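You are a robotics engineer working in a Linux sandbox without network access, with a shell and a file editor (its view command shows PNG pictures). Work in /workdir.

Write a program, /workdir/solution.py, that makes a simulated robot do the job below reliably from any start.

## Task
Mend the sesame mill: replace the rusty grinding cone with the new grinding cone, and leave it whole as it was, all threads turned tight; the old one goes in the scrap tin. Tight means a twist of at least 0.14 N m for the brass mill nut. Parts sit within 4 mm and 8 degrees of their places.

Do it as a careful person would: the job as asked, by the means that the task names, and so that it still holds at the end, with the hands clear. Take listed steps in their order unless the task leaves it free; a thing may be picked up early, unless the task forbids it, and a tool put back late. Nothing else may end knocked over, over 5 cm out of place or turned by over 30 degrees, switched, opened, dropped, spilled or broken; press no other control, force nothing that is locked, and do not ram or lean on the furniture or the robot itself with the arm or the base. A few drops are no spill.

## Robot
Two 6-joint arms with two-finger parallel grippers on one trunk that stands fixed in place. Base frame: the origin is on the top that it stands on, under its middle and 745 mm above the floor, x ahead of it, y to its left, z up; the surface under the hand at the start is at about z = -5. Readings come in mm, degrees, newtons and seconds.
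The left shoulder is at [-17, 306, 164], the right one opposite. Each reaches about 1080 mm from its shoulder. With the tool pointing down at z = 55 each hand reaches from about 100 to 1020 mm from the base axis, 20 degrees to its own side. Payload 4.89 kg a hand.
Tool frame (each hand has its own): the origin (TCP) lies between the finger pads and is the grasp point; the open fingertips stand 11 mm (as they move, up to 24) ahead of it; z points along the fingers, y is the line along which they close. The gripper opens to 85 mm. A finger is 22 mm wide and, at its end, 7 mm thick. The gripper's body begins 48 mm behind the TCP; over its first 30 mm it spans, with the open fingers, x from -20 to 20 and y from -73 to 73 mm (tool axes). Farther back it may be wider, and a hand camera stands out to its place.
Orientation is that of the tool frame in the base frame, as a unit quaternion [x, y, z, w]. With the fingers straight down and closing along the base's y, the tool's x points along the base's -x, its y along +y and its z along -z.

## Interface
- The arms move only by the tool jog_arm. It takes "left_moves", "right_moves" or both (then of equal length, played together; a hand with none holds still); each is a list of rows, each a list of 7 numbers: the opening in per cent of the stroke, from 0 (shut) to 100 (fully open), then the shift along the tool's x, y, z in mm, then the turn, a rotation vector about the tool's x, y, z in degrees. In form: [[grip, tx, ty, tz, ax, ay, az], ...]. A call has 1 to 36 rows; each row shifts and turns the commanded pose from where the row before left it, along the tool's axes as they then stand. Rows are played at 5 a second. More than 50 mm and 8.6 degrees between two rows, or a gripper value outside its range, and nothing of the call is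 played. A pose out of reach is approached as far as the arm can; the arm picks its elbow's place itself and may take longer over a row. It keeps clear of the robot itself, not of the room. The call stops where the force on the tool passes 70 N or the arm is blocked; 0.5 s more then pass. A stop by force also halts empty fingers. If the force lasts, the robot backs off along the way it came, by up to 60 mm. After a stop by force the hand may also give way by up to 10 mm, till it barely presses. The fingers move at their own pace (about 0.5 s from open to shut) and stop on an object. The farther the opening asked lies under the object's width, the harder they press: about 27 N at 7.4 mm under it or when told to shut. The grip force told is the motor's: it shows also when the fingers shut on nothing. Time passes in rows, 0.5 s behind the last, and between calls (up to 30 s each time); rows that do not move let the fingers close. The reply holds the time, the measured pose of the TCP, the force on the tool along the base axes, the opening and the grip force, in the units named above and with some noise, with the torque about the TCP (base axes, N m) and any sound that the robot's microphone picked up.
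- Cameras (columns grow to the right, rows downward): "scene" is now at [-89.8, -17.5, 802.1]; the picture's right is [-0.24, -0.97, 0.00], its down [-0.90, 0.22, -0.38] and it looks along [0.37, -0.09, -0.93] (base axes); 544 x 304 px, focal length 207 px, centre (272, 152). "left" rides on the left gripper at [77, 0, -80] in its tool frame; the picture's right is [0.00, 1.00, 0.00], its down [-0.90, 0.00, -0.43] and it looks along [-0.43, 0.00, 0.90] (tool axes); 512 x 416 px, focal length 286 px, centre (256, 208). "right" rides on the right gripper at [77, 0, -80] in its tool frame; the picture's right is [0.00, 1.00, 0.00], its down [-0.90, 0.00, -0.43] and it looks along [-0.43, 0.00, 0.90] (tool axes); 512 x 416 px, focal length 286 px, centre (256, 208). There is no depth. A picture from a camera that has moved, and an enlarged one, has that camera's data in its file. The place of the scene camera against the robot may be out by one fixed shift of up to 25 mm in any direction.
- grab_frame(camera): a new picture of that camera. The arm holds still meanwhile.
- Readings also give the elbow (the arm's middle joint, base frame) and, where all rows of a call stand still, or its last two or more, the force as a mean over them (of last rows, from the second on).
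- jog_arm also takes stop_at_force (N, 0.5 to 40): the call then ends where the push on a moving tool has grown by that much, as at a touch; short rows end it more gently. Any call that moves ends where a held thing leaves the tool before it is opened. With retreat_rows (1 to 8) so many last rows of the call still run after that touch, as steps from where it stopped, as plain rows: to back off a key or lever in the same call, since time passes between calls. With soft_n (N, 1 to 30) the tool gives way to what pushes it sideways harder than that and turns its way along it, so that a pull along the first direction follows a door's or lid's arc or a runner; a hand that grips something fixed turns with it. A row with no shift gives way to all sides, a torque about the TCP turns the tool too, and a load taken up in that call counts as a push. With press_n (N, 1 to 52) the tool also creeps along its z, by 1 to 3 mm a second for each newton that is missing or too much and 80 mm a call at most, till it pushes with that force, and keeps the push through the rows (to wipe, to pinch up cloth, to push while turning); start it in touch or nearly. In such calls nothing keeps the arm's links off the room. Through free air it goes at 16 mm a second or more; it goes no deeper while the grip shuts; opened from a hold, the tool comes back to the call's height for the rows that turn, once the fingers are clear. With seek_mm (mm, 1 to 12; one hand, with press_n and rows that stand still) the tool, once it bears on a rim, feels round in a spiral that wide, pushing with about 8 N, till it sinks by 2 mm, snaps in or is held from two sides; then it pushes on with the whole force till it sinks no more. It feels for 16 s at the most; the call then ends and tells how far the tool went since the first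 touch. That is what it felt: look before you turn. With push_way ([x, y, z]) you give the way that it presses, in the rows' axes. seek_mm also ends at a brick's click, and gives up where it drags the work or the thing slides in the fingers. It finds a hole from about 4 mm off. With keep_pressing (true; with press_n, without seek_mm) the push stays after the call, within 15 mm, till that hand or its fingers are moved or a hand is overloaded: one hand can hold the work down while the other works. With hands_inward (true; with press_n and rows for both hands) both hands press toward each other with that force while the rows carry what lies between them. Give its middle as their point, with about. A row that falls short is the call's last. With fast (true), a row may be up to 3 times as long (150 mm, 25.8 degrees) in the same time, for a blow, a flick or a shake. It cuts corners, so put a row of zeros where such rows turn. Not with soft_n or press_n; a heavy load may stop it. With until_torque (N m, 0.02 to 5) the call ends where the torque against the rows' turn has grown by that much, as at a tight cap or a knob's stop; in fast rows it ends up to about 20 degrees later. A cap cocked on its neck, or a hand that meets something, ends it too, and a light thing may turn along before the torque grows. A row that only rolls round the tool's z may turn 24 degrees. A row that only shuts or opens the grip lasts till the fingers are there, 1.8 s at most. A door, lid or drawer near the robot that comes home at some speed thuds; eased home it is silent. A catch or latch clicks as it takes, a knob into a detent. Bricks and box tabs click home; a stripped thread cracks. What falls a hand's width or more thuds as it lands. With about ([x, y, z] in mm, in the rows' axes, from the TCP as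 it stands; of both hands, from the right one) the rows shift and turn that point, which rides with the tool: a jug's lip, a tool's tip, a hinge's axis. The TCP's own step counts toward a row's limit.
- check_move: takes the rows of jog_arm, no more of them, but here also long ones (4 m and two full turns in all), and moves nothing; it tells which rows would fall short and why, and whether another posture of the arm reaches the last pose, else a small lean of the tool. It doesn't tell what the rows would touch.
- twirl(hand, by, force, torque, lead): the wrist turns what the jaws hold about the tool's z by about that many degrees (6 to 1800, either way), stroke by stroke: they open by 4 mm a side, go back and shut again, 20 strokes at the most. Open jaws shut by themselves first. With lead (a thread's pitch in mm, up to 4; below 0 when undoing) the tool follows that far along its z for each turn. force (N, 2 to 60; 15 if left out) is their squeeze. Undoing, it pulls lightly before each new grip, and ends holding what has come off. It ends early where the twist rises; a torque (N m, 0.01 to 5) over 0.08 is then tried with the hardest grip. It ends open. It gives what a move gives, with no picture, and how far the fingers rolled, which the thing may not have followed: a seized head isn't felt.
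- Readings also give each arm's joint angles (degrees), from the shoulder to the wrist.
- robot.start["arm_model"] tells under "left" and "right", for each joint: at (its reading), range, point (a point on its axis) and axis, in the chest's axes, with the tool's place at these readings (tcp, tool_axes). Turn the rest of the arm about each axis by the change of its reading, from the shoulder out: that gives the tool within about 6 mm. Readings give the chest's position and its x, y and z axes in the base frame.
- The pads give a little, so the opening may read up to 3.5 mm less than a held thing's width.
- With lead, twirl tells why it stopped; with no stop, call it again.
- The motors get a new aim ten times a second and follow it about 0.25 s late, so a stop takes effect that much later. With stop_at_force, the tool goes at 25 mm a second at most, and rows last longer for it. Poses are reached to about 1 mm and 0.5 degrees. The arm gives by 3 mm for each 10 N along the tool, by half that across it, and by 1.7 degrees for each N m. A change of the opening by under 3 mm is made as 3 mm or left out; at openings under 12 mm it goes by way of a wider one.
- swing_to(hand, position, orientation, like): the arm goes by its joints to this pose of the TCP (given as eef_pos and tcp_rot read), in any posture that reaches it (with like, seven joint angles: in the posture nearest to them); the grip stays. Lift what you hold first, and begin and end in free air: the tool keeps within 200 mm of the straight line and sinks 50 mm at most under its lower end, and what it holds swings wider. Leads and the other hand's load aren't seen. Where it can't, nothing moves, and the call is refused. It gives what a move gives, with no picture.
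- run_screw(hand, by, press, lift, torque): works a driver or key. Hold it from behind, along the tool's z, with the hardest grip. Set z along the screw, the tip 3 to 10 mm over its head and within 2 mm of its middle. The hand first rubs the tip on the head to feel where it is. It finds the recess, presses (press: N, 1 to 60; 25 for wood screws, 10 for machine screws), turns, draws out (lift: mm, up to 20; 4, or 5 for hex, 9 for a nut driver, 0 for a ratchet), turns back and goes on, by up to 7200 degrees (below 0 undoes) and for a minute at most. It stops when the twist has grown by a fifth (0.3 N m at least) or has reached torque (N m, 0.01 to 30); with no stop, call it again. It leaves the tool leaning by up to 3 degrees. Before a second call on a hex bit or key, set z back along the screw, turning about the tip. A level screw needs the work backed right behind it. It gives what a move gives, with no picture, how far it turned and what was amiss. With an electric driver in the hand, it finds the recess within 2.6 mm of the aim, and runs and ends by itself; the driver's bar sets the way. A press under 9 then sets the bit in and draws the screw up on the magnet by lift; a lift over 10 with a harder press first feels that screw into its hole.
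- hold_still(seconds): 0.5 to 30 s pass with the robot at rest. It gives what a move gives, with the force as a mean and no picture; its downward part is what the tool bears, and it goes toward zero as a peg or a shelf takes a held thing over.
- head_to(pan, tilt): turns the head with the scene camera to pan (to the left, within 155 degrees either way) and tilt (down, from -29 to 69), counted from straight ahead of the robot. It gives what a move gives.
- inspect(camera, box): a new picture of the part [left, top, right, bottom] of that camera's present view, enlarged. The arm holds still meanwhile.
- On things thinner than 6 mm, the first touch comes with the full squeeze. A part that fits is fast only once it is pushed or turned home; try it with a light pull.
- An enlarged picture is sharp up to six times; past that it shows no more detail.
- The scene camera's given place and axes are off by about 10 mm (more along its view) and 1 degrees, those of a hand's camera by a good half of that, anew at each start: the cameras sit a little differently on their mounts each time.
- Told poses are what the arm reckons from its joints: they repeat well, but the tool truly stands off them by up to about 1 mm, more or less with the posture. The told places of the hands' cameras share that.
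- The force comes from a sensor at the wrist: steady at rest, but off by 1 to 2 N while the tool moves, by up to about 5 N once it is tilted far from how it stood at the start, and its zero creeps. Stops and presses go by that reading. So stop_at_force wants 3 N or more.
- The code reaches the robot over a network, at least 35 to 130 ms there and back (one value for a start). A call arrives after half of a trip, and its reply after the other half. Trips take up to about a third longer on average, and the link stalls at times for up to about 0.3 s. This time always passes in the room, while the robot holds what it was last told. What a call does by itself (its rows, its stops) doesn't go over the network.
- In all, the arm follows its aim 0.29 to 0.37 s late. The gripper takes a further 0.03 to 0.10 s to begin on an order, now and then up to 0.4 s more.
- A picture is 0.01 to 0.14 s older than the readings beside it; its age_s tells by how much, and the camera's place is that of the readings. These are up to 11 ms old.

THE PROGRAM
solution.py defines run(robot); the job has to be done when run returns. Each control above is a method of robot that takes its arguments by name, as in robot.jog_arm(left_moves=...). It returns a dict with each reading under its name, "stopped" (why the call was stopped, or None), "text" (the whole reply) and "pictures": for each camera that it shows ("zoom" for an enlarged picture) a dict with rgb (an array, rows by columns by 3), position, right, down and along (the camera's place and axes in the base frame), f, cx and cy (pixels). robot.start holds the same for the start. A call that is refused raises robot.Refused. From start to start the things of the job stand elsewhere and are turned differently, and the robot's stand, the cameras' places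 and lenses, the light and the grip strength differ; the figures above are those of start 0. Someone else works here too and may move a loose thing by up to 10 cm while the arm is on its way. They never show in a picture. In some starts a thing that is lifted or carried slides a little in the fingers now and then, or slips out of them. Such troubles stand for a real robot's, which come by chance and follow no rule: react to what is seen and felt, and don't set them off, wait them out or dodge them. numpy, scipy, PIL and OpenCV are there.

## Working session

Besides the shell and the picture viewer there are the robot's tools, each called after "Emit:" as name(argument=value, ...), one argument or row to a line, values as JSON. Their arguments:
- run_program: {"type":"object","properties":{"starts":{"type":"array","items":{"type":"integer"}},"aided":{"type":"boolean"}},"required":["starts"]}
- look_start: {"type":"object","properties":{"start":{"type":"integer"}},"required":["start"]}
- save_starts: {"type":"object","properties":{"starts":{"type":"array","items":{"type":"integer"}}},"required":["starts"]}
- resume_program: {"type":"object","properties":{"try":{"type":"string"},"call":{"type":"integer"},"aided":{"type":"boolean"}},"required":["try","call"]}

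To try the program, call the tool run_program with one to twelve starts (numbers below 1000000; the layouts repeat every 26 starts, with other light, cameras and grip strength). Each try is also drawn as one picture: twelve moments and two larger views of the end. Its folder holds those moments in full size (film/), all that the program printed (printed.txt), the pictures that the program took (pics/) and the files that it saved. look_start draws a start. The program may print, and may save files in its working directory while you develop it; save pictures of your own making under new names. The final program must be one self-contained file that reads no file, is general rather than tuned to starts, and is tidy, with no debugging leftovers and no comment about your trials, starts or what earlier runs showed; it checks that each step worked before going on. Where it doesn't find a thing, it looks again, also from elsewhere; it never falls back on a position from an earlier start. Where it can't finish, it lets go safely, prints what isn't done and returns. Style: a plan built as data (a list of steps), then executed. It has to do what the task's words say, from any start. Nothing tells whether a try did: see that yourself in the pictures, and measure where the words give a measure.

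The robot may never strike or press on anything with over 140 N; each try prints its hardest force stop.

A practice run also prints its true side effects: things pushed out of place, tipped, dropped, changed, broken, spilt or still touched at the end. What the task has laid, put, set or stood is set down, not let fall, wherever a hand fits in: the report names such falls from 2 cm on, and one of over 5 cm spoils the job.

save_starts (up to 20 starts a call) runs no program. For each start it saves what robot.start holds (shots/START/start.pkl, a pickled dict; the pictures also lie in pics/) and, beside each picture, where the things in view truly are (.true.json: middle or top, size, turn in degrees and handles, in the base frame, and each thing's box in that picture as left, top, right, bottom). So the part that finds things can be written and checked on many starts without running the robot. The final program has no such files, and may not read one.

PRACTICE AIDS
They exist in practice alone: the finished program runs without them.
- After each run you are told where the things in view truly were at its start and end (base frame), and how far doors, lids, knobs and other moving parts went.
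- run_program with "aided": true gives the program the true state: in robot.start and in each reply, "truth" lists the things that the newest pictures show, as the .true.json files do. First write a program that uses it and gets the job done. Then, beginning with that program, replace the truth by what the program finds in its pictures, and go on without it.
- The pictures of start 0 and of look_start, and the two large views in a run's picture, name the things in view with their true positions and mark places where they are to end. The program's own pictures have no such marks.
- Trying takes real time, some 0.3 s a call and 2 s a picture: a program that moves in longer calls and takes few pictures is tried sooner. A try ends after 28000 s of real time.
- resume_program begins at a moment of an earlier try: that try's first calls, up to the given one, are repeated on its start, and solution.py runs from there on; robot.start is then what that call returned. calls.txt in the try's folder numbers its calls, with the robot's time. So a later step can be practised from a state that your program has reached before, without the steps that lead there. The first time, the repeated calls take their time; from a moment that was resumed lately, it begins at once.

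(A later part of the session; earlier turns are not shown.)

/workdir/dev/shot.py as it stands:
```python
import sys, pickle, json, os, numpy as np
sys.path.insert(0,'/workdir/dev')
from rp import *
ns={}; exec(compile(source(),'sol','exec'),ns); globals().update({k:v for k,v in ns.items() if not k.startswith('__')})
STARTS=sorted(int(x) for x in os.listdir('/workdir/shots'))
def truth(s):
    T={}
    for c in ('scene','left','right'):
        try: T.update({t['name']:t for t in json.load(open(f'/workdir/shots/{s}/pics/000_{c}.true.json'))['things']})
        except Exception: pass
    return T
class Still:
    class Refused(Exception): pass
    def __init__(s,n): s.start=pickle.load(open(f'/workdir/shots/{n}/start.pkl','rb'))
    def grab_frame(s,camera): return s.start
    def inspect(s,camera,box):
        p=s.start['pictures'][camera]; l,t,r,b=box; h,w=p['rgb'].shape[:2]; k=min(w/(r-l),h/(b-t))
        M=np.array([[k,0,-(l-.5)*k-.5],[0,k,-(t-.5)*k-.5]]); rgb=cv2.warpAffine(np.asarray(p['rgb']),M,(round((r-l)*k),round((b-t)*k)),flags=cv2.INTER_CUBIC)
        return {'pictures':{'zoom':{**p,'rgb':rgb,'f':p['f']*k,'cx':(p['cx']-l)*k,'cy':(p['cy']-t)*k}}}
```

```bash
cd /workdir && cat dev/lg.sh dev/trace.py && ls runs/024_start31 && wc -l runs/024_start31/log.txt && grep -n -i "setback\|left the tool\|measure nut\|nut" runs/024_start31/log.txt | cut -c1-200 | head -120
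```

```text
#!/bin/bash
# lg.sh RUN START FROM-regex [lines]
sed -n "/$3/,\$p" /workdir/runs/$(printf %03d $1)_start$2/log.txt | grep -v "^  match\|^  confirm\|^> confirm\| inspect \|choose_grasp" | sed -E "s/measure\((\w+), ([a-z ]+), .*, ([0-9]+)\) =/measure \1 \2 r\3/; s/jog_ //; s/'stop_at_force': 10.0/S/; s/^ +/ /; s/(travel\(\([^)]*\)).*/\1/; s/; the commanded pose.*//; s/, /,/g" | cut -c1-${5:-170} | head -${4:-50}


# ---- development only: logging
import pickle as _pk, time as _time, traceback as _tb, zlib as _zl
_LOG = []; np.set_printoptions(suppress=True)
def _f(p):
    if p is None: return 'None'
    return '(%.2f %.2f %.2f y%.1f t%.1f)' % (*p[:3, 3], yaw_of(p), tilt_of(p))
def _fmt(x):
    if isinstance(x, np.ndarray) and x.shape == (4, 4): return _f(x)
    if isinstance(x, (tuple, list)): return '[' + ', '.join(_fmt(y) for y in x[:3]) + (' ..%d' % len(x) if len(x) > 3 else '') + ']' if len(x) <= 3 else '[%s ..%d]' % (_fmt(x[0]), len(x))
    if isinstance(x, (float, np.floating)): return '%.2f' % x
    if isinstance(x, np.ndarray): return str(x.round(1).tolist())[:60]
    if hasattr(x, 'name'): return x.name
    if isinstance(x, (Bench, View, Shape, Balls)): return '.'
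    return str(x)
def _say(s): _LOG.append(s); _OUT.write(s + '\n'); _OUT.flush()
def _trace(name, enter=False):
    fn = globals().get(name)
    if fn is None: return
    def w(*a, **k):
        if enter: _say('> %s(%s)' % (name, ', '.join(_fmt(x) for x in a[1:])))
        r = fn(*a, **k)
        extra = ''
        if name == 'measure_hold': extra = ' hold %s rv %s' % (a[0].hold[:3, 3].round(2), (np.degrees(a[0].hold[:2, 2])).round(2))
        if name == 'calibrate': e = a[0].arm.camera.error; extra = ' err %s %s mill %s' % (e[:3, 3].round(2), rotvec(e).round(2), _f(a[0].mill.pose))
        if not enter or r is not None or extra: _say('  %s(%s) = %s%s' % (name, ', '.join(_fmt(x) for x in a[1:]), _fmt(r), extra))
        return r
    globals()[name] = w
for _n in ('measure', 'match', 'spot', 'measure_hold', 'lower', 'choose_grasp', 'comes_off', 'calibrate'): _trace(_n)
for _n in ('find', 'confirm', 'travel', 'take', 'put', 'reach_for', 'unscrew', 'tighten', 'let_go', 'recover', 'stand_up'): _trace(_n, True)
_print = print
def print(*a):
    if not str(a[0]).startswith('Done'): _print(*[str(x)[:90] if str(x).startswith('Not done') else x for x in a])
    _say('## ' + ' '.join(map(str, a)))
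class _Spy:
    def __init__(s, r): s.r = r; s.Refused = r.Refused; s.start = r.start; s.rec = [('start', {}, s.pack(r.start))]; s.n = 0; s.tr = {}
    def pack(s, rep):
        rep = dict(rep); rep['pictures'] = {k: {**p, 'rgb': cv2.imencode('.png', np.asarray(p['rgb']))[1]} for k, p in rep.get('pictures', {}).items()}; return rep
    def __getattr__(s, name):
        def call(**k):
            s.n += 1
            try: rep = getattr(s.r, name)(**k)
            except s.Refused as e:
                s.rec.append((name, k, str(e))); _say('     #%d %s REFUSED %s' % (s.n, name, e)); raise
            s.rec.append((name, k, s.pack(rep)))
            h = 'left' if 'left_moves' in k or 'left' in (k.get('camera'), k.get('hand')) else 'right'
            rows = k.get(h + '_moves'); o = {a: b for a, b in k.items() if not a.endswith('_moves')}
            note = [l for l in rep['text'].split('\n') if l and not l.startswith(('left_', 'right_', 'time', 'chest', 'head', 'left joints', 'right joints', 'truth', 'hardest', 'stops so')) and name not in ('grab_frame', 'inspect') or 'heard' in l]
            if 'time' not in rep: _say('     #%d %s %s %s' % (s.n, name, o, note or ''))
            else: _say('     #%d t%.1f %s %s %s %s F%s M%s w%s f%s r%s %s %s' % (s.n, rep['time'], name[:4], h[0] + str(len(rows)) + ' g%.0f' % rows[0][0] if rows else '', o or '', rep.get(h + '_eef_pos'), rep.get(h + '_force'), rep.get(h + '_moment'), rep.get(h + '_grip_width'), rep.get(h + '_finger_force'), rep.get(h + '_joint angles', [0])[-1], 'STOP ' + rep['stopped'] if rep.get('stopped') else '', note or ''))
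            t = rep.get('truth')
            for x in (t['things'] if isinstance(t, dict) else t or []):
                d = (x.get('centre', x.get('top')), x.get('yaw'), x.get('tilt'))
                key = x['name'], 'centre' in x, str(x.get('size'))
                if s.tr.get(key) != d: s.tr[key] = d; _say('          TRUE %s %s' % (x['name'], d))
            return rep
        return call
_run = run
def run(robot):
    global _OUT
    _OUT = open('log.txt', 'w'); spy = _Spy(robot); t0 = _time.process_time()
    try: _run(spy)
    except Exception: print(_tb.format_exc())
    finally:
        _pk.dump(spy.rec, open('rec.pkl', 'wb')); print('calls', spy.n, 'cpu %.0f' % (_time.process_time() - t0))
calls.txt
film
film.png
log.txt
pics
printed.txt
rec.pkl
solution.py
1060 runs/024_start31/log.txt
5:          TRUE brass mill nut ([206.0, 41.0, 187.0], -72.0, 0)
90:> take(nut, on the table)
91:> reach_for(nut, on the table)
92:  choose_grasp(nut, on the table) = [(0.00 0.00 26.71 y90.0 t180.0), 30]
95:> confirm(nut)
103:  measure(left, nut, [(205.63 41.27 178.60 y-72.6 t0.0)], 4) = [(205.80 41.25 178.36 y-65.1 t0.0), 0.66]
104:  confirm(nut) = True
105:  choose_grasp(nut, on the table) = [(0.00 0.00 26.71 y90.0 t180.0), 30]
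109:  reach_for(nut, on the table) = 30
118:          TRUE brass mill nut ([206.0, 41.0, 188.0], -142.0, 0)
131:          TRUE brass mill nut ([206.0, 41.0, 188.0], -141.0, 0)
133:          TRUE brass mill nut ([206.0, 41.0, 189.0], 172.0, 0)
142:          TRUE brass mill nut ([206.0, 41.0, 190.0], 127.0, 0)
151:          TRUE brass mill nut ([206.0, 41.0, 191.0], 82.0, 0)
164:          TRUE brass mill nut ([206.0, 41.0, 192.0], 37.0, 0)
175:          TRUE brass mill nut ([206.0, 41.0, 194.0], -8.0, 0)
189:          TRUE brass mill nut ([206.0, 41.0, 195.0], -51.0, 0)
191:          TRUE brass mill nut ([206.0, 41.0, 196.0], -51.0, 0)
193:          TRUE brass mill nut ([206.0, 41.0, 199.0], -51.0, 0)
197:          TRUE brass mill nut ([206.0, 41.0, 243.0], -52.0, 0)
198:> put(nut, on the table)
204:          TRUE brass mill nut ([206.0, 41.0, 242.0], -52.0, 0)
205:     #107 t192.5 jog_ l17 g0  [274.6, -102.0, 269.4] F[-1.0, -0.2, 0.2] M[0.03, -0.16, 0.01] w0.0 f21.5 r145.3 STOP stopped in row 7 (left hand): the held thing left the tool; the commanded pose i
207:          TRUE brass mill nut ([602.0, -167.0, 17.0], -173.0, 102)
209:## Setback: stopped in row 7 (left hand): the held thing left the tool; the commanded pose is now the measured one.
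211:> take(nut, on the table)
212:> reach_for(nut, on the table)
213:> find(nut)
216:          TRUE brass mill nut ([541.0, -263.0, 9.0], 41.0, 90)
222:  measure(left, nut, [(289.53 48.49 -5.40 y0.0 t0.0) ..50], 35) = [None, 0.18]
227:  measure(left, nut, [(291.23 -19.02 -5.40 y0.0 t0.0) ..50], 35) = [None, 0.21]
232:  measure(left, nut, [(174.95 -55.23 -5.40 y0.0 t0.0) ..50], 35) = [None, 0.19]
237:  measure(left, nut, [(142.87 18.14 11.90 y0.0 t0.0) ..50], 35) = [None, 0.21]
238:  spot(left, nut) = None
247:  measure(scene, nut, [(548.64 -268.63 -5.40 y0.0 t0.0) ..50], 35) = [(534.93 -256.60 9.08 y-55.7 t88.6), 0.85]
248:  spot(scene, nut) = (534.93 -256.60 9.08 y-55.7 t88.6)
257:  measure(left, nut, [(540.60 -261.08 -5.40 y0.0 t0.0) ..50], 35) = [(535.13 -256.73 9.34 y58.2 t90.4), 0.61]
258:  spot(left, nut) = (535.13 -256.73 9.34 y58.2 t90.4)
259:  choose_grasp(nut, on the table) = [(-14.07 0.00 6.73 y0.0 t75.0), 30]
263:> confirm(nut)
269:  measure(left, nut, [(535.13 -256.73 9.34 y58.2 t90.4) ..51], 12) = [(535.46 -257.09 8.25 y-19.9 t89.8), 0.85]
270:  confirm(nut) = True
271:  choose_grasp(nut, on the table) = [(-12.00 0.00 10.50 y0.0 t90.0), 30]
275:  reach_for(nut, on the table) = 30
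278:          TRUE brass mill nut ([540.0, -263.0, 55.0], 41.0, 90)
279:> put(nut, on the table)
285:          TRUE brass mill nut ([341.0, -257.0, 55.0], -30.0, 90)
291:          TRUE brass mill nut ([341.0, -257.0, 56.0], -30.0, 90)
293:          TRUE brass mill nut ([341.0, -257.0, 14.0], -30.0, 90)
297:          TRUE brass mill nut ([341.0, -257.0, 9.0], -31.0, 90)
304:          TRUE brass mill nut ([341.0, -257.0, 9.0], -30.0, 90)
306:> confirm(nut)
312:  measure(left, nut, [(345.40 -249.73 8.28 y-16.5 t90.1) ..51], 12) = [(345.18 -250.03 8.30 y-33.6 t89.7), 0.84]
313:  confirm(nut) = True
314:> take(nut, on the table)
315:> reach_for(nut, on the table)
316:  choose_grasp(nut, on the table) = [(-13.91 0.00 10.50 y0.0 t90.0), 30]
319:> confirm(nut)
324:  measure(left, nut, [(345.18 -250.03 8.30 y-33.6 t89.7) ..51], 12) = [(345.12 -250.09 8.64 y-35.5 t89.5), 0.86]
325:  confirm(nut) = True
326:  choose_grasp(nut, on the table) = [(-13.83 0.00 10.50 y0.0 t90.0), 30]
330:  reach_for(nut, on the table) = 30
333:          TRUE brass mill nut ([341.0, -257.0, 56.0], -30.0, 90)
334:> put(nut, on the table)
340:          TRUE brass mill nut ([341.0, -256.0, 55.0], -30.0, 90)
345:          TRUE brass mill nut ([341.0, -256.0, 56.0], -30.0, 90)
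348:          TRUE brass mill nut ([342.0, -257.0, 14.0], -30.0, 90)
352:          TRUE brass mill nut ([341.0, -257.0, 9.0], -30.0, 90)
355:          TRUE brass mill nut ([341.0, -256.0, 9.0], -30.0, 90)
361:> confirm(nut)
366:  measure(left, nut, [(344.90 -249.49 8.09 y-47.8 t89.9) ..51], 12) = [(344.97 -249.31 8.44 y153.9 t89.7), 0.83]
367:  confirm(nut) = True
368:> take(nut, on the table)
369:> reach_for(nut, on the table)
370:  choose_grasp(nut, on the table) = [(-13.68 0.00 10.50 y0.0 t90.0), 30]
373:> confirm(nut)
378:  measure(left, nut, [(344.97 -249.31 8.44 y153.9 t89.7) ..51], 12) = [(345.00 -249.03 8.71 y170.0 t89.5), 0.84]
379:  confirm(nut) = True
380:  choose_grasp(nut, on the table) = [(-12.25 0.00 10.50 y0.0 t90.0), 30]
384:  reach_for(nut, on the table) = 30
386:          TRUE brass mill nut ([341.0, -256.0, 9.0], -29.0, 90)
388:          TRUE brass mill nut ([341.0, -256.0, 55.0], -30.0, 90)
389:> put(nut, on the table)
395:          TRUE brass mill nut ([341.0, -257.0, 55.0], -30.0, 90)
402:          TRUE brass mill nut ([341.0, -257.0, 14.0], -30.0, 90)
406:          TRUE brass mill nut ([341.0, -257.0, 9.0], -30.0, 90)
413:          TRUE brass mill nut ([342.0, -257.0, 9.0], -30.0, 90)
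415:> confirm(nut)
420:  measure(left, nut, [(345.27 -250.09 8.57 y-38.5 t90.0) ..51], 12) = [(345.32 -250.20 8.24 y-39.6 t89.6), 0.83]
421:  confirm(nut) = True
422:> take(nut, on the table)
423:> reach_for(nut, on the table)
424:  choose_grasp(nut, on the table) = [(-12.54 0.00 10.50 y0.0 t90.0), 30]
427:> confirm(nut)
432:  measure(left, nut, [(345.32 -250.20 8.24 y-39.6 t89.6) ..51], 12) = [(345.56 -250.16 8.47 y-35.7 t89.6), 0.85]
433:  confirm(nut) = True
434:  choose_grasp(nut, on the table) = [(-13.13 0.00 10.50 y0.0 t90.0), 30]
438:  reach_for(nut, on the table) = 30
440:          TRUE brass mill nut ([341.0, -257.0, 9.0], -30.0, 90)
442:          TRUE brass mill nut ([341.0, -257.0, 55.0], -30.0, 90)
443:> put(nut, on the table)
455:          TRUE brass mill nut ([342.0, -257.0, 13.0], -30.0, 90)
457:          TRUE brass mill nut ([342.0, -257.0, 14.0], -30.0, 90)
460:          TRUE brass mill nut ([342.0, -257.0, 9.0], -30.0, 90)
468:> confirm(nut)
474:  measure(left, nut, [(345.07 -250.00 8.38 y144.2 t90.0) ..51], 12) = [(345.59 -250.27 8.24 y175.9 t89.6), 0.85]
475:  confirm(nut) = True
476:## Setback: the nut is not seen on the table.
479:> take(nut, on the table)
480:> reach_for(nut, on the table)
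481:  choose_grasp(nut, on the table) = [(-12.00 0.00 10.50 y0.0 t90.0), 30]
484:> confirm(nut)
489:  measure(left, nut, [(345.59 -250.27 8.24 y175.9 t89.6) ..51], 12) = [(345.36 -250.33 8.25 y159.8 t89.6), 0.82]
490:  confirm(nut) = True
491:  choose_grasp(nut, on the table) = [(-12.50 0.00 10.50 y0.0 t90.0), 30]
495:  reach_for(nut, on the table) = 30
497:          TRUE brass mill nut ([341.0, -257.0, 9.0], -30.0, 90)
499:          TRUE brass mill nut ([342.0, -257.0, 55.0], -31.0, 90)
500:> put(nut, on the table)
506:          TRUE brass mill nut ([342.0, -257.0, 55.0], -30.0, 90)
```

View /workdir/runs/024_start31/film.png

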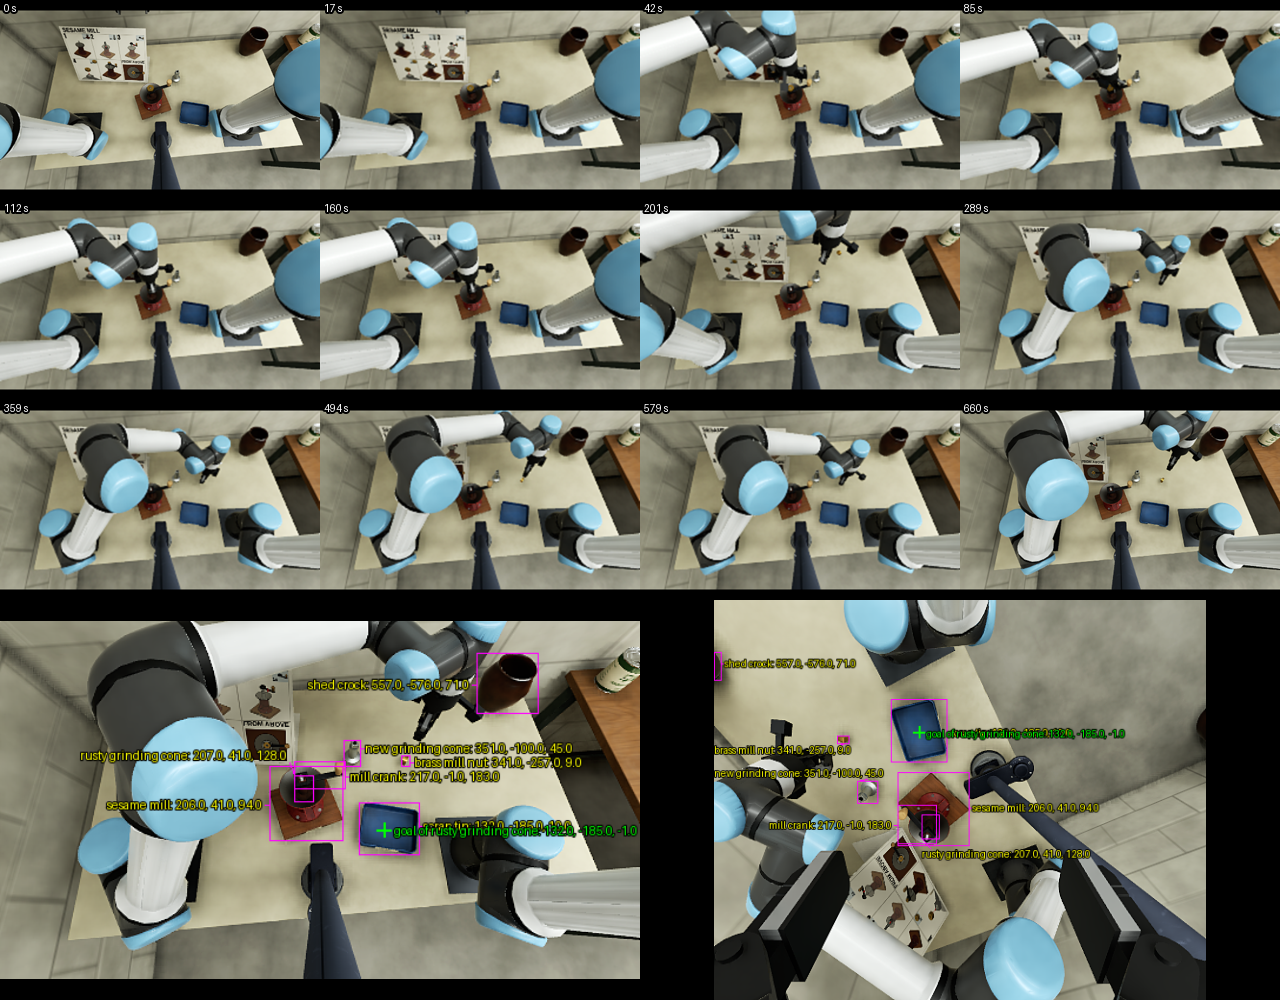

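```bash
cd /workdir && cat dev/kin.py dev/why.py dev/ed.py; grep -n "leaflet" runs/024_start43/log.txt | head -20
```

```text
"""kinematic dry run with perfect perception: kin.py [drop] starts..."""
import sys,time; sys.path.insert(0,'/workdir/dev')
from shot import *
from multiprocessing import Pool
cv2.setNumThreads(1)
NAMES={'mill':('sesame mill',0),'scrap tin':('scrap tin',0),'leaflet':('sesame mill leaflet',0),'new cone':('new grinding cone',0)}
LEAF={0:(-155,-313,98),3:(-197,-178,98),16:(-188,-230,87)}
def true_poses(s):
    T=truth(s); P={}; m=T['sesame mill']; z=m['centre'][2]-99.5
    for n,(k,_) in NAMES.items():
        if k not in T: continue
        t=T[k]; c=t.get('centre',t.get('top')); a=turn(z=t['yaw'])
        if n=='new cone' and t.get('tilt',0)>10: a=turn(z=t['yaw']-70)@turn(y=t['tilt'])@turn(z=22.5)
        P[n]=KINDS[n].laid(a,c,z) if n!='leaflet' else shift(c[0],c[1],z)@a
    if 'leaflet' not in P and s%26 in LEAF: x,y,a=LEAF[s%26]; P['leaflet']=shift(x,y,z)@turn(z=a)
    for n in ('nut','crank','rusty cone'): P[n]=P['mill']@shift(z=KINDS[n].seat)
    return P
class Kin(Still):
    def __init__(s,n):
        super().__init__(n); s.P=true_poses(n); s.pose={}; s.t=0; s.held=None
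        for h in ('left','right'):
            p=shift(*s.start[h+'_eef_pos']); p[:3,:3]=Rotation.from_quat(s.start[h+'_tcp_rot']).as_matrix(); s.pose[h]=p
    def head_to(s,**k): return {}
    def jog_arm(s,**k):
        h='left' if 'left_moves' in k else 'right'
        for r in k[h+'_moves']: s.pose[h]=s.pose[h]@shift(*r[1:4])@turn(*r[4:]); s.t+=.2
        p=s.pose[h]; w=r[0]*.85; s.t+=.7
        if s.held and s.held[2]==h:
            s.P[s.held[0]]=p@s.held[1]
            if w>s.held[3]: s.held=None
        elif not s.held:
            d,n,W=min((norm(apply(s.P[n],(0,0,z))-apply(p,(0,0,15))),n,W) for n in ('nut','crank','rusty cone','new cone') if n in s.P for z,W in KINDS[n].waists)
            if w<W and d<12: s.held=n,inv(p)@s.P[n],h,W
        g=bool(s.held) and s.held[2]==h
        return {'stopped':None,h+'_eef_pos':p[:3,3],h+'_tcp_rot':Rotation.from_matrix(p[:3,:3]).as_quat(),h+'_grip_width':s.held[3] if g else w,h+'_moment':[0,0,.3*g]}
def dry(job,verbose=False):
    s,seed=job; out=[]; N={'print':lambda *a:out.append(a[0][:60]) if not a[0].startswith(('Done','The nut')) else None}; exec(compile(source(),'sol','exec'),N); rob=Kin(s); t0=time.process_time(); rng=np.random.default_rng(seed)
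    def sees(b,cam,t):
        if t.name not in rob.P: return False
        v=N['View'].__new__(N['View']); v.camera=cam; v.told=cam.carrier()@cam.mount; v.f=cam.f; v.centre=cam.centre; v.rgb=np.zeros((*cam.size[::-1],1)); v.screens=b.screens(cam,t)
        return N['exposure'](v,t.kind.shape,rob.P[t.name])>.6 or (t in (b.leaflet,b.mill,b.tin) and cam is b.head)
    N['spot']=lambda b,c,t: rob.P[t.name] if sees(b,c,t) else None
    N['measure']=lambda b,c,t,*a: (N['spot'](b,c,t),.7)
    N['match']=lambda *a: (rob.P['mill'],.7); N['fit_camera']=lambda *a,**k:(np.eye(4),rob.P['mill']); N['agreement']=lambda *a:.7
    N['Bench'].close_up=lambda *a:None; N['Ground'].update=lambda *a:None; pic=N['Bench'].picture; N['Bench'].picture=lambda b,c,*a: pic(b,c,*a) if c is b.head else None
    def mh(b): N['keep_hold'](b); return True
    N['measure_hold']=mh; N['comes_off']=lambda *a:True
    def lower(b,tool,e): b.arm.glide(tool); return True
    N['lower']=lower; lg=N['let_go']; info=[]; B=[]
    def let_go(b):
        info.append('%s%s%.0f/%.0f'%(b.arm.name[0].upper(),b.held.name[:2],N['slant'](b.hold),N['slant'](b.arm.pose))); p=b.held; lg(b)
        if p is b.nut and b.on_spindle(p.pose): rob.P['nut']=b.seat(p)
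    N['let_go']=let_go; jog=N['Arm'].jog; least=[99,'']
    cal=N['calibrate']
    def calibrate(b,*a):
        if seed and not B:
            g=b.ground; gap=np.min([t.distance(g.points+15*UP) for t in b.standing([b.new_cone])],0); ok=(signed_distance(~g.bare)>25)&(gap>50)&(norm(g.points-(rob.P['new cone']+rob.P['mill'])[:3,3]/2)<220)
            c=rng.choice(g.points[ok]); lie=rng.random()<.7
            rob.P['new cone']=KINDS['new cone'].laid(turn(z=rng.uniform(0,360))@KINDS['new cone'].rests[int(lie)][0],c,rob.P['mill'][2,3]); info.append('cone%s%s'%(c[:2].astype(int),'L'*lie))
        B.append(b); return cal(b,*a)
    N['calibrate']=calibrate
    if verbose: return N,rob,B,out
    try: N['run'](rob)
    except Exception as e: import traceback; out.append(traceback.format_exc()[-500:])
    return '%s %.0fs cpu%.0f %s %s'%(job,rob.t,time.process_time()-t0,' '.join(i for k,i in enumerate(info) if not i.endswith(tuple(c+'0/0' for c in 'ure')) or k==0),sorted(set(out)) or '')
if __name__=='__main__':
    A=[a for a in sys.argv[1:] if a!='drop']; jobs=[tuple(map(int,(a+':0').split(':')[:2])) for a in A] or [(s,s+1 if 'drop' in sys.argv else 0) for s in STARTS]
    for r in Pool(2).imap(dry,jobs): print(r,flush=True)
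import sys; sys.path.insert(0,'/workdir/dev')
from kin import *
np.set_printoptions(suppress=True,precision=0,linewidth=200)
class Stop(BaseException): pass
def gaps(N,b,arm,st,obs,load=True):
    links,hand,slack=b.balls(arm,st,load); mv=np.concatenate([links[:,2:],hand],1); tr=links[:,None,:12]; G={}
    for o in [*obs,N['MAST']]:
        d=o.distance(mv[...,:3])-mv[...,3]-20*(o is N['MAST']); G[getattr(o,'name','mast' if o is N['MAST'] else 'arm')]=d.min(1),d.argmin(1)+2
    d=(norm(hand[:,:,None,:3]-tr[...,:3])-hand[:,:,None,3]-tr[...,3]).min(1); G['self']=d.min(1),d.argmin(1); G['joint']=2*slack,0*d.argmin(1); d=mv[...,2]-mv[...,3]-b.ground.level; G['table']=d.min(1),d.argmin(1)+2
    return G
def show(G,lim=10): return ' '.join('%s %.0f@%d/%d b%d'%(k,g.min(),g.argmin(),len(g),i[g.argmin()]) for k,(g,i) in G.items() if g.min()<lim)
def why(job):
    N,rob,B,out=dry(job,True); bw=N['best_way']; last=[]
    def best_way(b,arm,c,obs): c=list(c); last.append((b,arm,c,obs)); return bw(b,arm,c,obs)
    N['best_way']=best_way; rt=N['rate']; R=[]
    def rate(b,arm,poses,but=None,start=None): r=rt(b,arm,poses,but,start); R.append((b,arm,poses,but,r)); return r
    N['rate']=rate; cg=N['choose_grasp']
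    def choose(*a): R.clear(); return cg(*a)
    N['choose_grasp']=choose
    def pr(a):
        if a.startswith('Setback'): print(job,a); out.append(a); raise Stop()
    N['print']=pr
    try: N['run'](rob)
    except Stop: pass
    b=(last or R)[-1][0]; print(' ',{t.name:np.r_[t.middle[:2],yaw_of(t.pose)].astype(int).tolist() for t in b.standing()},b.arm.name,b.arm.stance(b.arm.aim),b.idle.stance(b.idle.aim))
    if not out: return
    if 'clear way' in out[-1]:
        b,arm,c,obs=last[-1]; print('  ',c[0])
        for w in c[:1]+c[-6:]: print('    ',len(w),w[1][2],show(gaps(N,b,arm,N['stepped'](w,3),obs)))
    elif 'out of the way' in out[-1]:
        for b,arm,c,obs in last[-60::6]: print('    ',arm.name,c[0][-1],show(gaps(N,b,arm,N['stepped'](c[0],3),obs)))
    else:
        for b,arm,poses,but,r in R[-24:]: st=np.array([arm.stance(p) for p in poses]); print('    ',arm.name,len(poses),st[-1],'%.1f'%r.min(),show(gaps(N,b,arm,st,b.obstacles(arm,but),False),0))
if __name__=='__main__':
    for a in sys.argv[1:]: why(tuple(map(int,(a+':0').split(':')[:2])))
def sub(f,a,b):
    f=[p for p in __import__('glob').glob('/workdir/src/*.py')+__import__('glob').glob('/workdir/dev/*.py') if p.split('/')[-1].startswith(f)][0]
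    s=open(f).read(); assert s.count(a)==1,(f,s.count(a),a); open(f,'w').write(s.replace(a,b))

def cut(f,a,b,new):
    import glob
    f=glob.glob(f'/workdir/src/{f}*.py')[0]; s=open(f).read(); assert s.count(a)==1,a; i=s.index(a); j=s.index(b,i+1) if b else len(s); open(f,'w').write(s[:i]+new+s[j:])
8:          TRUE sesame mill leaflet ([450.0, 253.0, 127.0], -94.0, 0)
25:  measure(scene, leaflet, [(310.55 113.11 -6.77 y0.0 t0.0) ..48], 70.40) = [None, 0.21]
28:  measure(scene, leaflet, [(243.13 183.20 -6.77 y0.0 t0.0) ..48], 70.40) = [None, 0.17]
31:  measure(scene, leaflet, [(443.49 265.18 -6.77 y0.0 t0.0) ..48], 70.40) = [(467.47 240.67 -5.00 y-94.9 t0.0), 0.74]
32:  spot(scene, leaflet) = (467.47 240.67 -5.00 y-94.9 t0.0)
155:          TRUE sesame mill leaflet ([441.0, 263.0, 127.0], -97.0, 0)
180:          TRUE sesame mill leaflet ([434.0, 269.0, 127.0], -99.0, 0)
```

```bash
cd /workdir && sed -n 196,218p runs/024_start31/log.txt | cut -c1-220; grep -n "choose_grasp\|left the tool\|^##" runs/024_start31/log.txt | cut -c1-150 | tail -42 | head -30
```

```text
     #104 t184.9 jog_ l4 g0  [206.4, 41.1, 267.1] F[-0.6, 0.6, -0.7] M[-0.09, -0.09, 0.0] w27.5 f26.5 r154.9  
          TRUE brass mill nut ([206.0, 41.0, 243.0], -52.0, 0)
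> put(nut, on the table)
     #105 inspect {'camera': 'left', 'box': [180, 213, 327, 332]} 
  match(., [(206.37 41.38 238.26 y-122.6 t0.3) ..9], 8, [5 ..6], (206.40 41.10 267.10 y-74.8 t179.9)) = [(206.57 41.47 234.13 y-123.4 t0.4), 0.90]
  measure_hold() = True hold [-0.27 -0.21 32.97] rv [-0.46  0.09]
> travel((344.74 -250.49 72.57 y-101.4 t179.5), [(344.74 -250.49 27.57 y-101.4 t179.5), (344.74 -251.14 107.57 y-101.4 t179.5)])
     #106 t190.7 jog_ r18 g100  [-8.3, -214.7, 709.0] F[0.6, -0.5, 0.2] M[0.06, 0.1, 0.0] w85.1 f0.1 r4.5  
          TRUE brass mill nut ([206.0, 41.0, 242.0], -52.0, 0)
     #107 t192.5 jog_ l17 g0  [274.6, -102.0, 269.4] F[-1.0, -0.2, 0.2] M[0.03, -0.16, 0.01] w0.0 f21.5 r145.3 STOP stopped in row 7 (left hand): the held thing left the tool; the commanded pose is now the measured one [
          TRUE mill crank ([217.0, -1.0, 183.0], -77.0, 4)
          TRUE brass mill nut ([602.0, -167.0, 17.0], -173.0, 102)
          TRUE rusty grinding cone ([207.0, 41.0, 128.0], -77.0, 0)
## Setback: stopped in row 7 (left hand): the held thing left the tool; the commanded pose is now the measured one.
> recover()
> take(nut, on the table)
> reach_for(nut, on the table)
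> find(nut)
> travel((274.80 -101.26 300.00 y-113.9 t180.0))
     #108 t194.4 jog_ l5 g0  [274.5, -101.2, 299.9] F[0.3, 0.9, 0.0] M[-0.12, 0.04, 0.0] w0.0 f21.8 r120.1  
          TRUE brass mill nut ([541.0, -263.0, 9.0], 41.0, 90)
     #109 grab_frame {'camera': 'left'} 
     #110 inspect {'camera': 'left', 'box': [239, 194, 330, 268]} 
89:## Done: have the new cone standing ready.
92:  choose_grasp(nut, on the table) = [(0.00 0.00 26.71 y90.0 t180.0), 30]
105:  choose_grasp(nut, on the table) = [(0.00 0.00 26.71 y90.0 t180.0), 30]
205:     #107 t192.5 jog_ l17 g0  [274.6, -102.0, 269.4] F[-1.0, -0.2, 0.2] M[0.03, -0.16, 0.01] w0.0 f21.5 r145.3 STOP stopped in row 7 (left hand): 
209:## Setback: stopped in row 7 (left hand): the held thing left the tool; the commanded pose is now the measured one.
259:  choose_grasp(nut, on the table) = [(-14.07 0.00 6.73 y0.0 t75.0), 30]
271:  choose_grasp(nut, on the table) = [(-12.00 0.00 10.50 y0.0 t90.0), 30]
316:  choose_grasp(nut, on the table) = [(-13.91 0.00 10.50 y0.0 t90.0), 30]
326:  choose_grasp(nut, on the table) = [(-13.83 0.00 10.50 y0.0 t90.0), 30]
370:  choose_grasp(nut, on the table) = [(-13.68 0.00 10.50 y0.0 t90.0), 30]
380:  choose_grasp(nut, on the table) = [(-12.25 0.00 10.50 y0.0 t90.0), 30]
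424:  choose_grasp(nut, on the table) = [(-12.54 0.00 10.50 y0.0 t90.0), 30]
434:  choose_grasp(nut, on the table) = [(-13.13 0.00 10.50 y0.0 t90.0), 30]
476:## Setback: the nut is not seen on the table.
481:  choose_grasp(nut, on the table) = [(-12.00 0.00 10.50 y0.0 t90.0), 30]
491:  choose_grasp(nut, on the table) = [(-12.50 0.00 10.50 y0.0 t90.0), 30]
537:  choose_grasp(nut, on the table) = [(-13.72 0.00 10.50 y0.0 t90.0), 30]
547:  choose_grasp(nut, on the table) = [(-12.05 0.00 10.50 y0.0 t90.0), 30]
588:  choose_grasp(nut, on the table) = [(-12.54 0.00 10.50 y0.0 t90.0), 30]
598:  choose_grasp(nut, on the table) = [(-12.88 0.00 10.50 y0.0 t90.0), 30]
643:  choose_grasp(nut, on the table) = [(-12.00 0.00 10.50 y0.0 t90.0), 30]
653:  choose_grasp(nut, on the table) = [(-13.48 0.00 10.50 y0.0 t90.0), 30]
693:## Setback: the nut is not seen on the table.
698:  choose_grasp(nut, on the table) = [(-13.00 0.00 10.50 y0.0 t90.0), 30]
708:  choose_grasp(nut, on the table) = [(-12.20 0.00 10.50 y0.0 t90.0), 30]
752:  choose_grasp(nut, on the table) = [(-13.01 0.00 10.50 y0.0 t90.0), 30]
762:  choose_grasp(nut, on the table) = [(-13.24 0.00 10.50 y0.0 t90.0), 30]
805:  choose_grasp(nut, on the table) = [(-13.47 0.00 10.50 y0.0 t90.0), 30]
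815:  choose_grasp(nut, on the table) = [(-12.00 0.00 10.50 y0.0 t90.0), 30]
821:     #340 t530.5 jog_ l4 g0  [339.8, -258.9, 66.1] F[-0.3, 0.6, -0.2] M[-0.08, -0.03, 0.01] w0.0 f15.9 r-63.1 STOP stopped in row 4 (left hand): t
```

```bash
cd /workdir && sed -n 95,200p runs/024_start43/log.txt | grep -v "inspect\|match(" | cut -c1-190
```

```text
  measure(left, crank, [(196.72 133.72 163.33 y-41.3 t4.5) ..60], 6) = [(196.84 133.46 162.56 y-23.5 t3.2), 0.55]
## Done: measure the mill.
> find(new cone)
> travel((148.34 -189.23 300.00 y-9.2 t180.0))
     #36 t71.6 jog_ l9 g100  [148.2, -189.3, 298.9] F[-0.3, 0.4, -0.4] M[-0.05, -0.05, 0.0] w85.1 f0.1 r-119.8  
     #37 grab_frame {'camera': 'left'} 
  measure(left, new cone, [(100.82 -46.34 -5.17 y0.0 t0.0) ..204], 35) = [(139.05 -22.05 22.62 y-58.0 t98.8), 0.76]
  spot(left, new cone) = (139.05 -22.05 22.62 y-58.0 t98.8)
> take(new cone, on the table)
> reach_for(new cone, on the table)
  choose_grasp(new cone, on the table) = [(-10.71 4.44 23.89 y-22.5 t75.0), 47]
> travel((123.20 -30.79 109.68 y7.9 t172.5), [(113.95 -25.93 30.36 y7.9 t172.5)])
     #39 t80.8 jog_ l7 g76  [122.9, -30.6, 109.8] F[-0.1, -0.2, 0.0] M[0.02, -0.03, 0.0] w65.3 f0.2 r-110.2  
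> confirm(new cone)
  measure(left, new cone, [(139.05 -22.05 22.62 y-58.0 t98.8) ..205], 12) = [(139.37 -22.23 22.10 y-65.5 t98.8), 0.67]
  confirm(new cone) = True
  choose_grasp(new cone, on the table) = [(-10.71 4.44 23.89 y-22.5 t75.0), 47]
> travel((122.11 -19.27 109.28 y6.0 t173.1), [(114.08 -24.59 29.86 y6.0 t173.1)])
     #41 t85.4 jog_ l3 g76  [122.6, -19.5, 109.7] F[-0.1, -0.9, -0.1] M[0.13, -0.02, -0.01] w65.3 f0.1 r-113.7  
     #42 t89.2 jog_ l4 g76 {'stop_at_force': 10.0} [114.4, -24.5, 29.9] F[0.4, -0.4, -0.1] M[0.07, 0.04, -0.02] w65.3 f0.0 r-112.3  
  reach_for(new cone, on the table) = 47
     #43 t91.0 jog_ l2 g0  [114.5, -24.5, 30.5] F[-0.1, 0.6, 2.8] M[0.06, 0.03, 0.0] w45.4 f37.2 r-112.0  
     #44 t92.4 jog_ l4 g0  [114.6, -23.9, 76.3] F[0.1, 0.1, -2.8] M[-0.03, 0.0, 0.0] w45.1 f35.8 r-112.1  
          TRUE new grinding cone ([91.0, -29.0, 55.0], -90.0, 110)
> put(new cone, on the table)
  measure_hold() = True hold [23.92 -0.7   1.03] rv [-51.2    1.44]
> travel((363.87 -74.63 76.48 y58.7 t162.9), [(363.87 -74.63 31.48 y58.7 t162.9), (376.42 -54.69 107.93 y58.7 t162.9)])
     #46 t96.4 jog_ l11 g0  [364.5, -74.8, 76.2] F[0.1, 0.7, -2.8] M[-0.11, 0.01, 0.02] w45.1 f36.4 r-83.2  
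          TRUE new grinding cone ([351.0, -98.0, 60.0], -34.0, 100)
          TRUE shed crock ([473.0, -462.0, 71.0], -96.0, 0)
  measure_hold() = True hold [23.91 -0.79  0.83] rv [-51.23   1.61]
     #48 grab_frame {'camera': 'left'} 
     #49 t97.9 jog_ l1 g0  [364.4, -74.7, 76.9] F[0.3, 0.2, -3.1] M[-0.05, 0.04, 0.0] w45.1 f36.1 r-83.8  
          TRUE new grinding cone ([351.0, -98.0, 61.0], -34.0, 100)
     #50 t100.1 jog_ l2 g0 {'stop_at_force': 10.0} [363.6, -75.2, 35.4] F[0.3, 0.0, -2.4] M[0.01, 0.04, 0.01] w45.1 f35.9 r-83.7  
          TRUE new grinding cone ([350.0, -99.0, 19.0], -34.0, 100)
     #51 t100.9 jog_ l1 g0  [363.6, -75.2, 35.5] F[0.4, 0.2, -2.3] M[-0.01, 0.05, 0.0] w45.1 f35.5 r-83.7  
     #52 t102.1 jog_ l3 g0  [363.6, -75.2, 35.5] F[0.3, 0.2, -2.3] M[-0.01, 0.02, 0.02] w45.1 f36.2 r-83.7  
     #53 t103.6 jog_ l4 g0 {'stop_at_force': 10.0} [363.4, -74.4, 29.8] F[0.1, 0.0, -1.4] M[-0.14, 0.1, 0.01] w45.1 f36.2 r-83.9  
          TRUE new grinding cone ([350.0, -98.0, 14.0], -34.0, 99)
     #54 t104.8 jog_ l3 g0  [363.4, -74.3, 29.8] F[0.6, -0.4, -1.3] M[-0.1, 0.14, 0.02] w45.1 f35.7 r-83.9  
     #55 t105.6 jog_ l1 g0 {'stop_at_force': 10.0} [364.2, -74.5, 29.7] F[-0.2, 0.6, 1.5] M[-0.18, 0.18, -0.03] w45.1 f35.5 r-83.8  
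          TRUE new grinding cone ([351.0, -98.0, 14.0], -34.0, 99)
     #56 t106.8 jog_ l3 g0  [364.2, -74.5, 29.7] F[-0.5, 0.2, 1.9] M[-0.08, 0.03, -0.01] w45.1 f35.8 r-83.8  
  lower((363.75 -74.63 31.26 y58.2 t162.9), 0.00) = True
> let_go()
     #57 t108.4 jog_ l2 g72  [364.1, -74.5, 29.9] F[0.3, 0.2, -0.8] M[-0.04, 0.04, 0.0] w61.4 f0.1 r-83.7  
     #58 t109.9 jog_ l4 g72  [375.7, -54.3, 104.7] F[0.6, 0.4, -1.3] M[-0.1, 0.09, -0.02] w61.4 f0.1 r-86.3  
          TRUE sesame mill leaflet ([441.0, 263.0, 127.0], -97.0, 0)
> confirm(new cone)
  measure(left, new cone, [(375.46 -54.87 21.91 y-8.0 t99.6) ..205], 12) = [(375.50 -54.51 21.60 y-9.4 t99.0), 0.69]
  confirm(new cone) = True
> take(new cone, on the table)
> reach_for(new cone, on the table)
  choose_grasp(new cone, on the table) = [(-11.83 4.90 79.39 y-22.5 t120.0), 24]
> travel((309.77 -167.59 83.92 y-120.3 t141.0), [(335.03 -124.00 21.78 y-120.3 t141.0)])
     #60 t121.4 jog_ l36 g49  [323.0, -144.5, 269.7] F[-0.5, 0.1, 0.6] M[-0.04, -0.02, -0.04] w42.2 f0.0 r88.4  
     #61 t125.0 jog_ l15 g49  [309.8, -167.4, 83.1] F[-0.3, 0.2, 0.4] M[-0.07, 0.03, -0.03] w42.2 f0.0 r133.0  
> confirm(new cone)
  measure(left, new cone, [(375.50 -54.51 21.60 y-9.4 t99.0) ..205], 12) = [(375.37 -54.55 21.87 y-8.1 t99.3), 0.66]
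  confirm(new cone) = True
  choose_grasp(new cone, on the table) = [(-12.30 5.10 79.69 y-22.5 t120.0), 24]
> travel((310.12 -168.74 83.93 y-120.6 t140.6), [(334.89 -124.47 22.07 y-120.6 t140.6)])
     #63 t129.5 jog_ l2 g49  [310.8, -168.8, 83.8] F[-1.0, -0.1, 0.1] M[0.0, -0.06, -0.08] w42.2 f0.1 r132.7  
     #64 t133.3 jog_ l4 g49 {'stop_at_force': 10.0} [335.1, -124.3, 21.9] F[-1.0, -0.4, 0.7] M[-0.01, -0.02, -0.05] w42.2 f0.0 r129.2  
          TRUE sesame mill leaflet ([434.0, 269.0, 127.0], -99.0, 0)
  reach_for(new cone, on the table) = 24
     #65 t134.6 jog_ l2 g0  [334.8, -124.4, 21.9] F[-1.4, -0.7, 1.0] M[-0.01, -0.02, 0.0] w24.0 f36.6 r129.3  
          TRUE new grinding cone ([350.0, -98.0, 14.0], -34.0, 99)
     #66 t136.0 jog_ l4 g0  [335.3, -123.7, 68.5] F[-0.6, -0.2, -2.3] M[-0.03, 0.02, -0.06] w24.0 f36.7 r129.1  
          TRUE new grinding cone ([351.0, -97.0, 60.0], -34.0, 99)
> put(new cone, on the table)
  measure_hold() = True hold [-62.68   0.03  51.3 ] rv [49.64  0.03]
> travel((316.32 -68.07 119.76 y96.2 t120.0), [(316.32 -68.07 74.76 y96.2 t120.0), (323.71 -136.98 114.72 y96.2 t120.0)])
     #68 t144.1 jog_ l31 g0  [316.6, -68.3, 120.0] F[0.3, 0.2, -0.8] M[-0.19, 0.03, 0.03] w24.0 f37.1 r-13.5  
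          TRUE new grinding cone ([315.0, -56.0, 91.0], -151.0, 0)
  measure_hold() = True hold [-62.37   0.04  51.22] rv [49.57 -0.03]
     #70 grab_frame {'camera': 'left'} 
          TRUE new grinding cone ([315.0, -55.0, 90.0], -151.0, 0)
     #71 t145.6 jog_ l1 g0  [316.5, -68.4, 119.3] F[0.1, 0.5, -0.8] M[-0.21, 0.02, 0.01] w24.0 f36.9 r-13.1  
          TRUE new grinding cone ([315.0, -55.0, 90.0], -150.0, 0)
     #72 t147.8 jog_ l2 g0 {'stop_at_force': 10.0} [316.7, -67.8, 78.8] F[0.2, 0.0, -0.6] M[-0.21, 0.02, 0.02] w24.0 f36.7 r-13.1  
```

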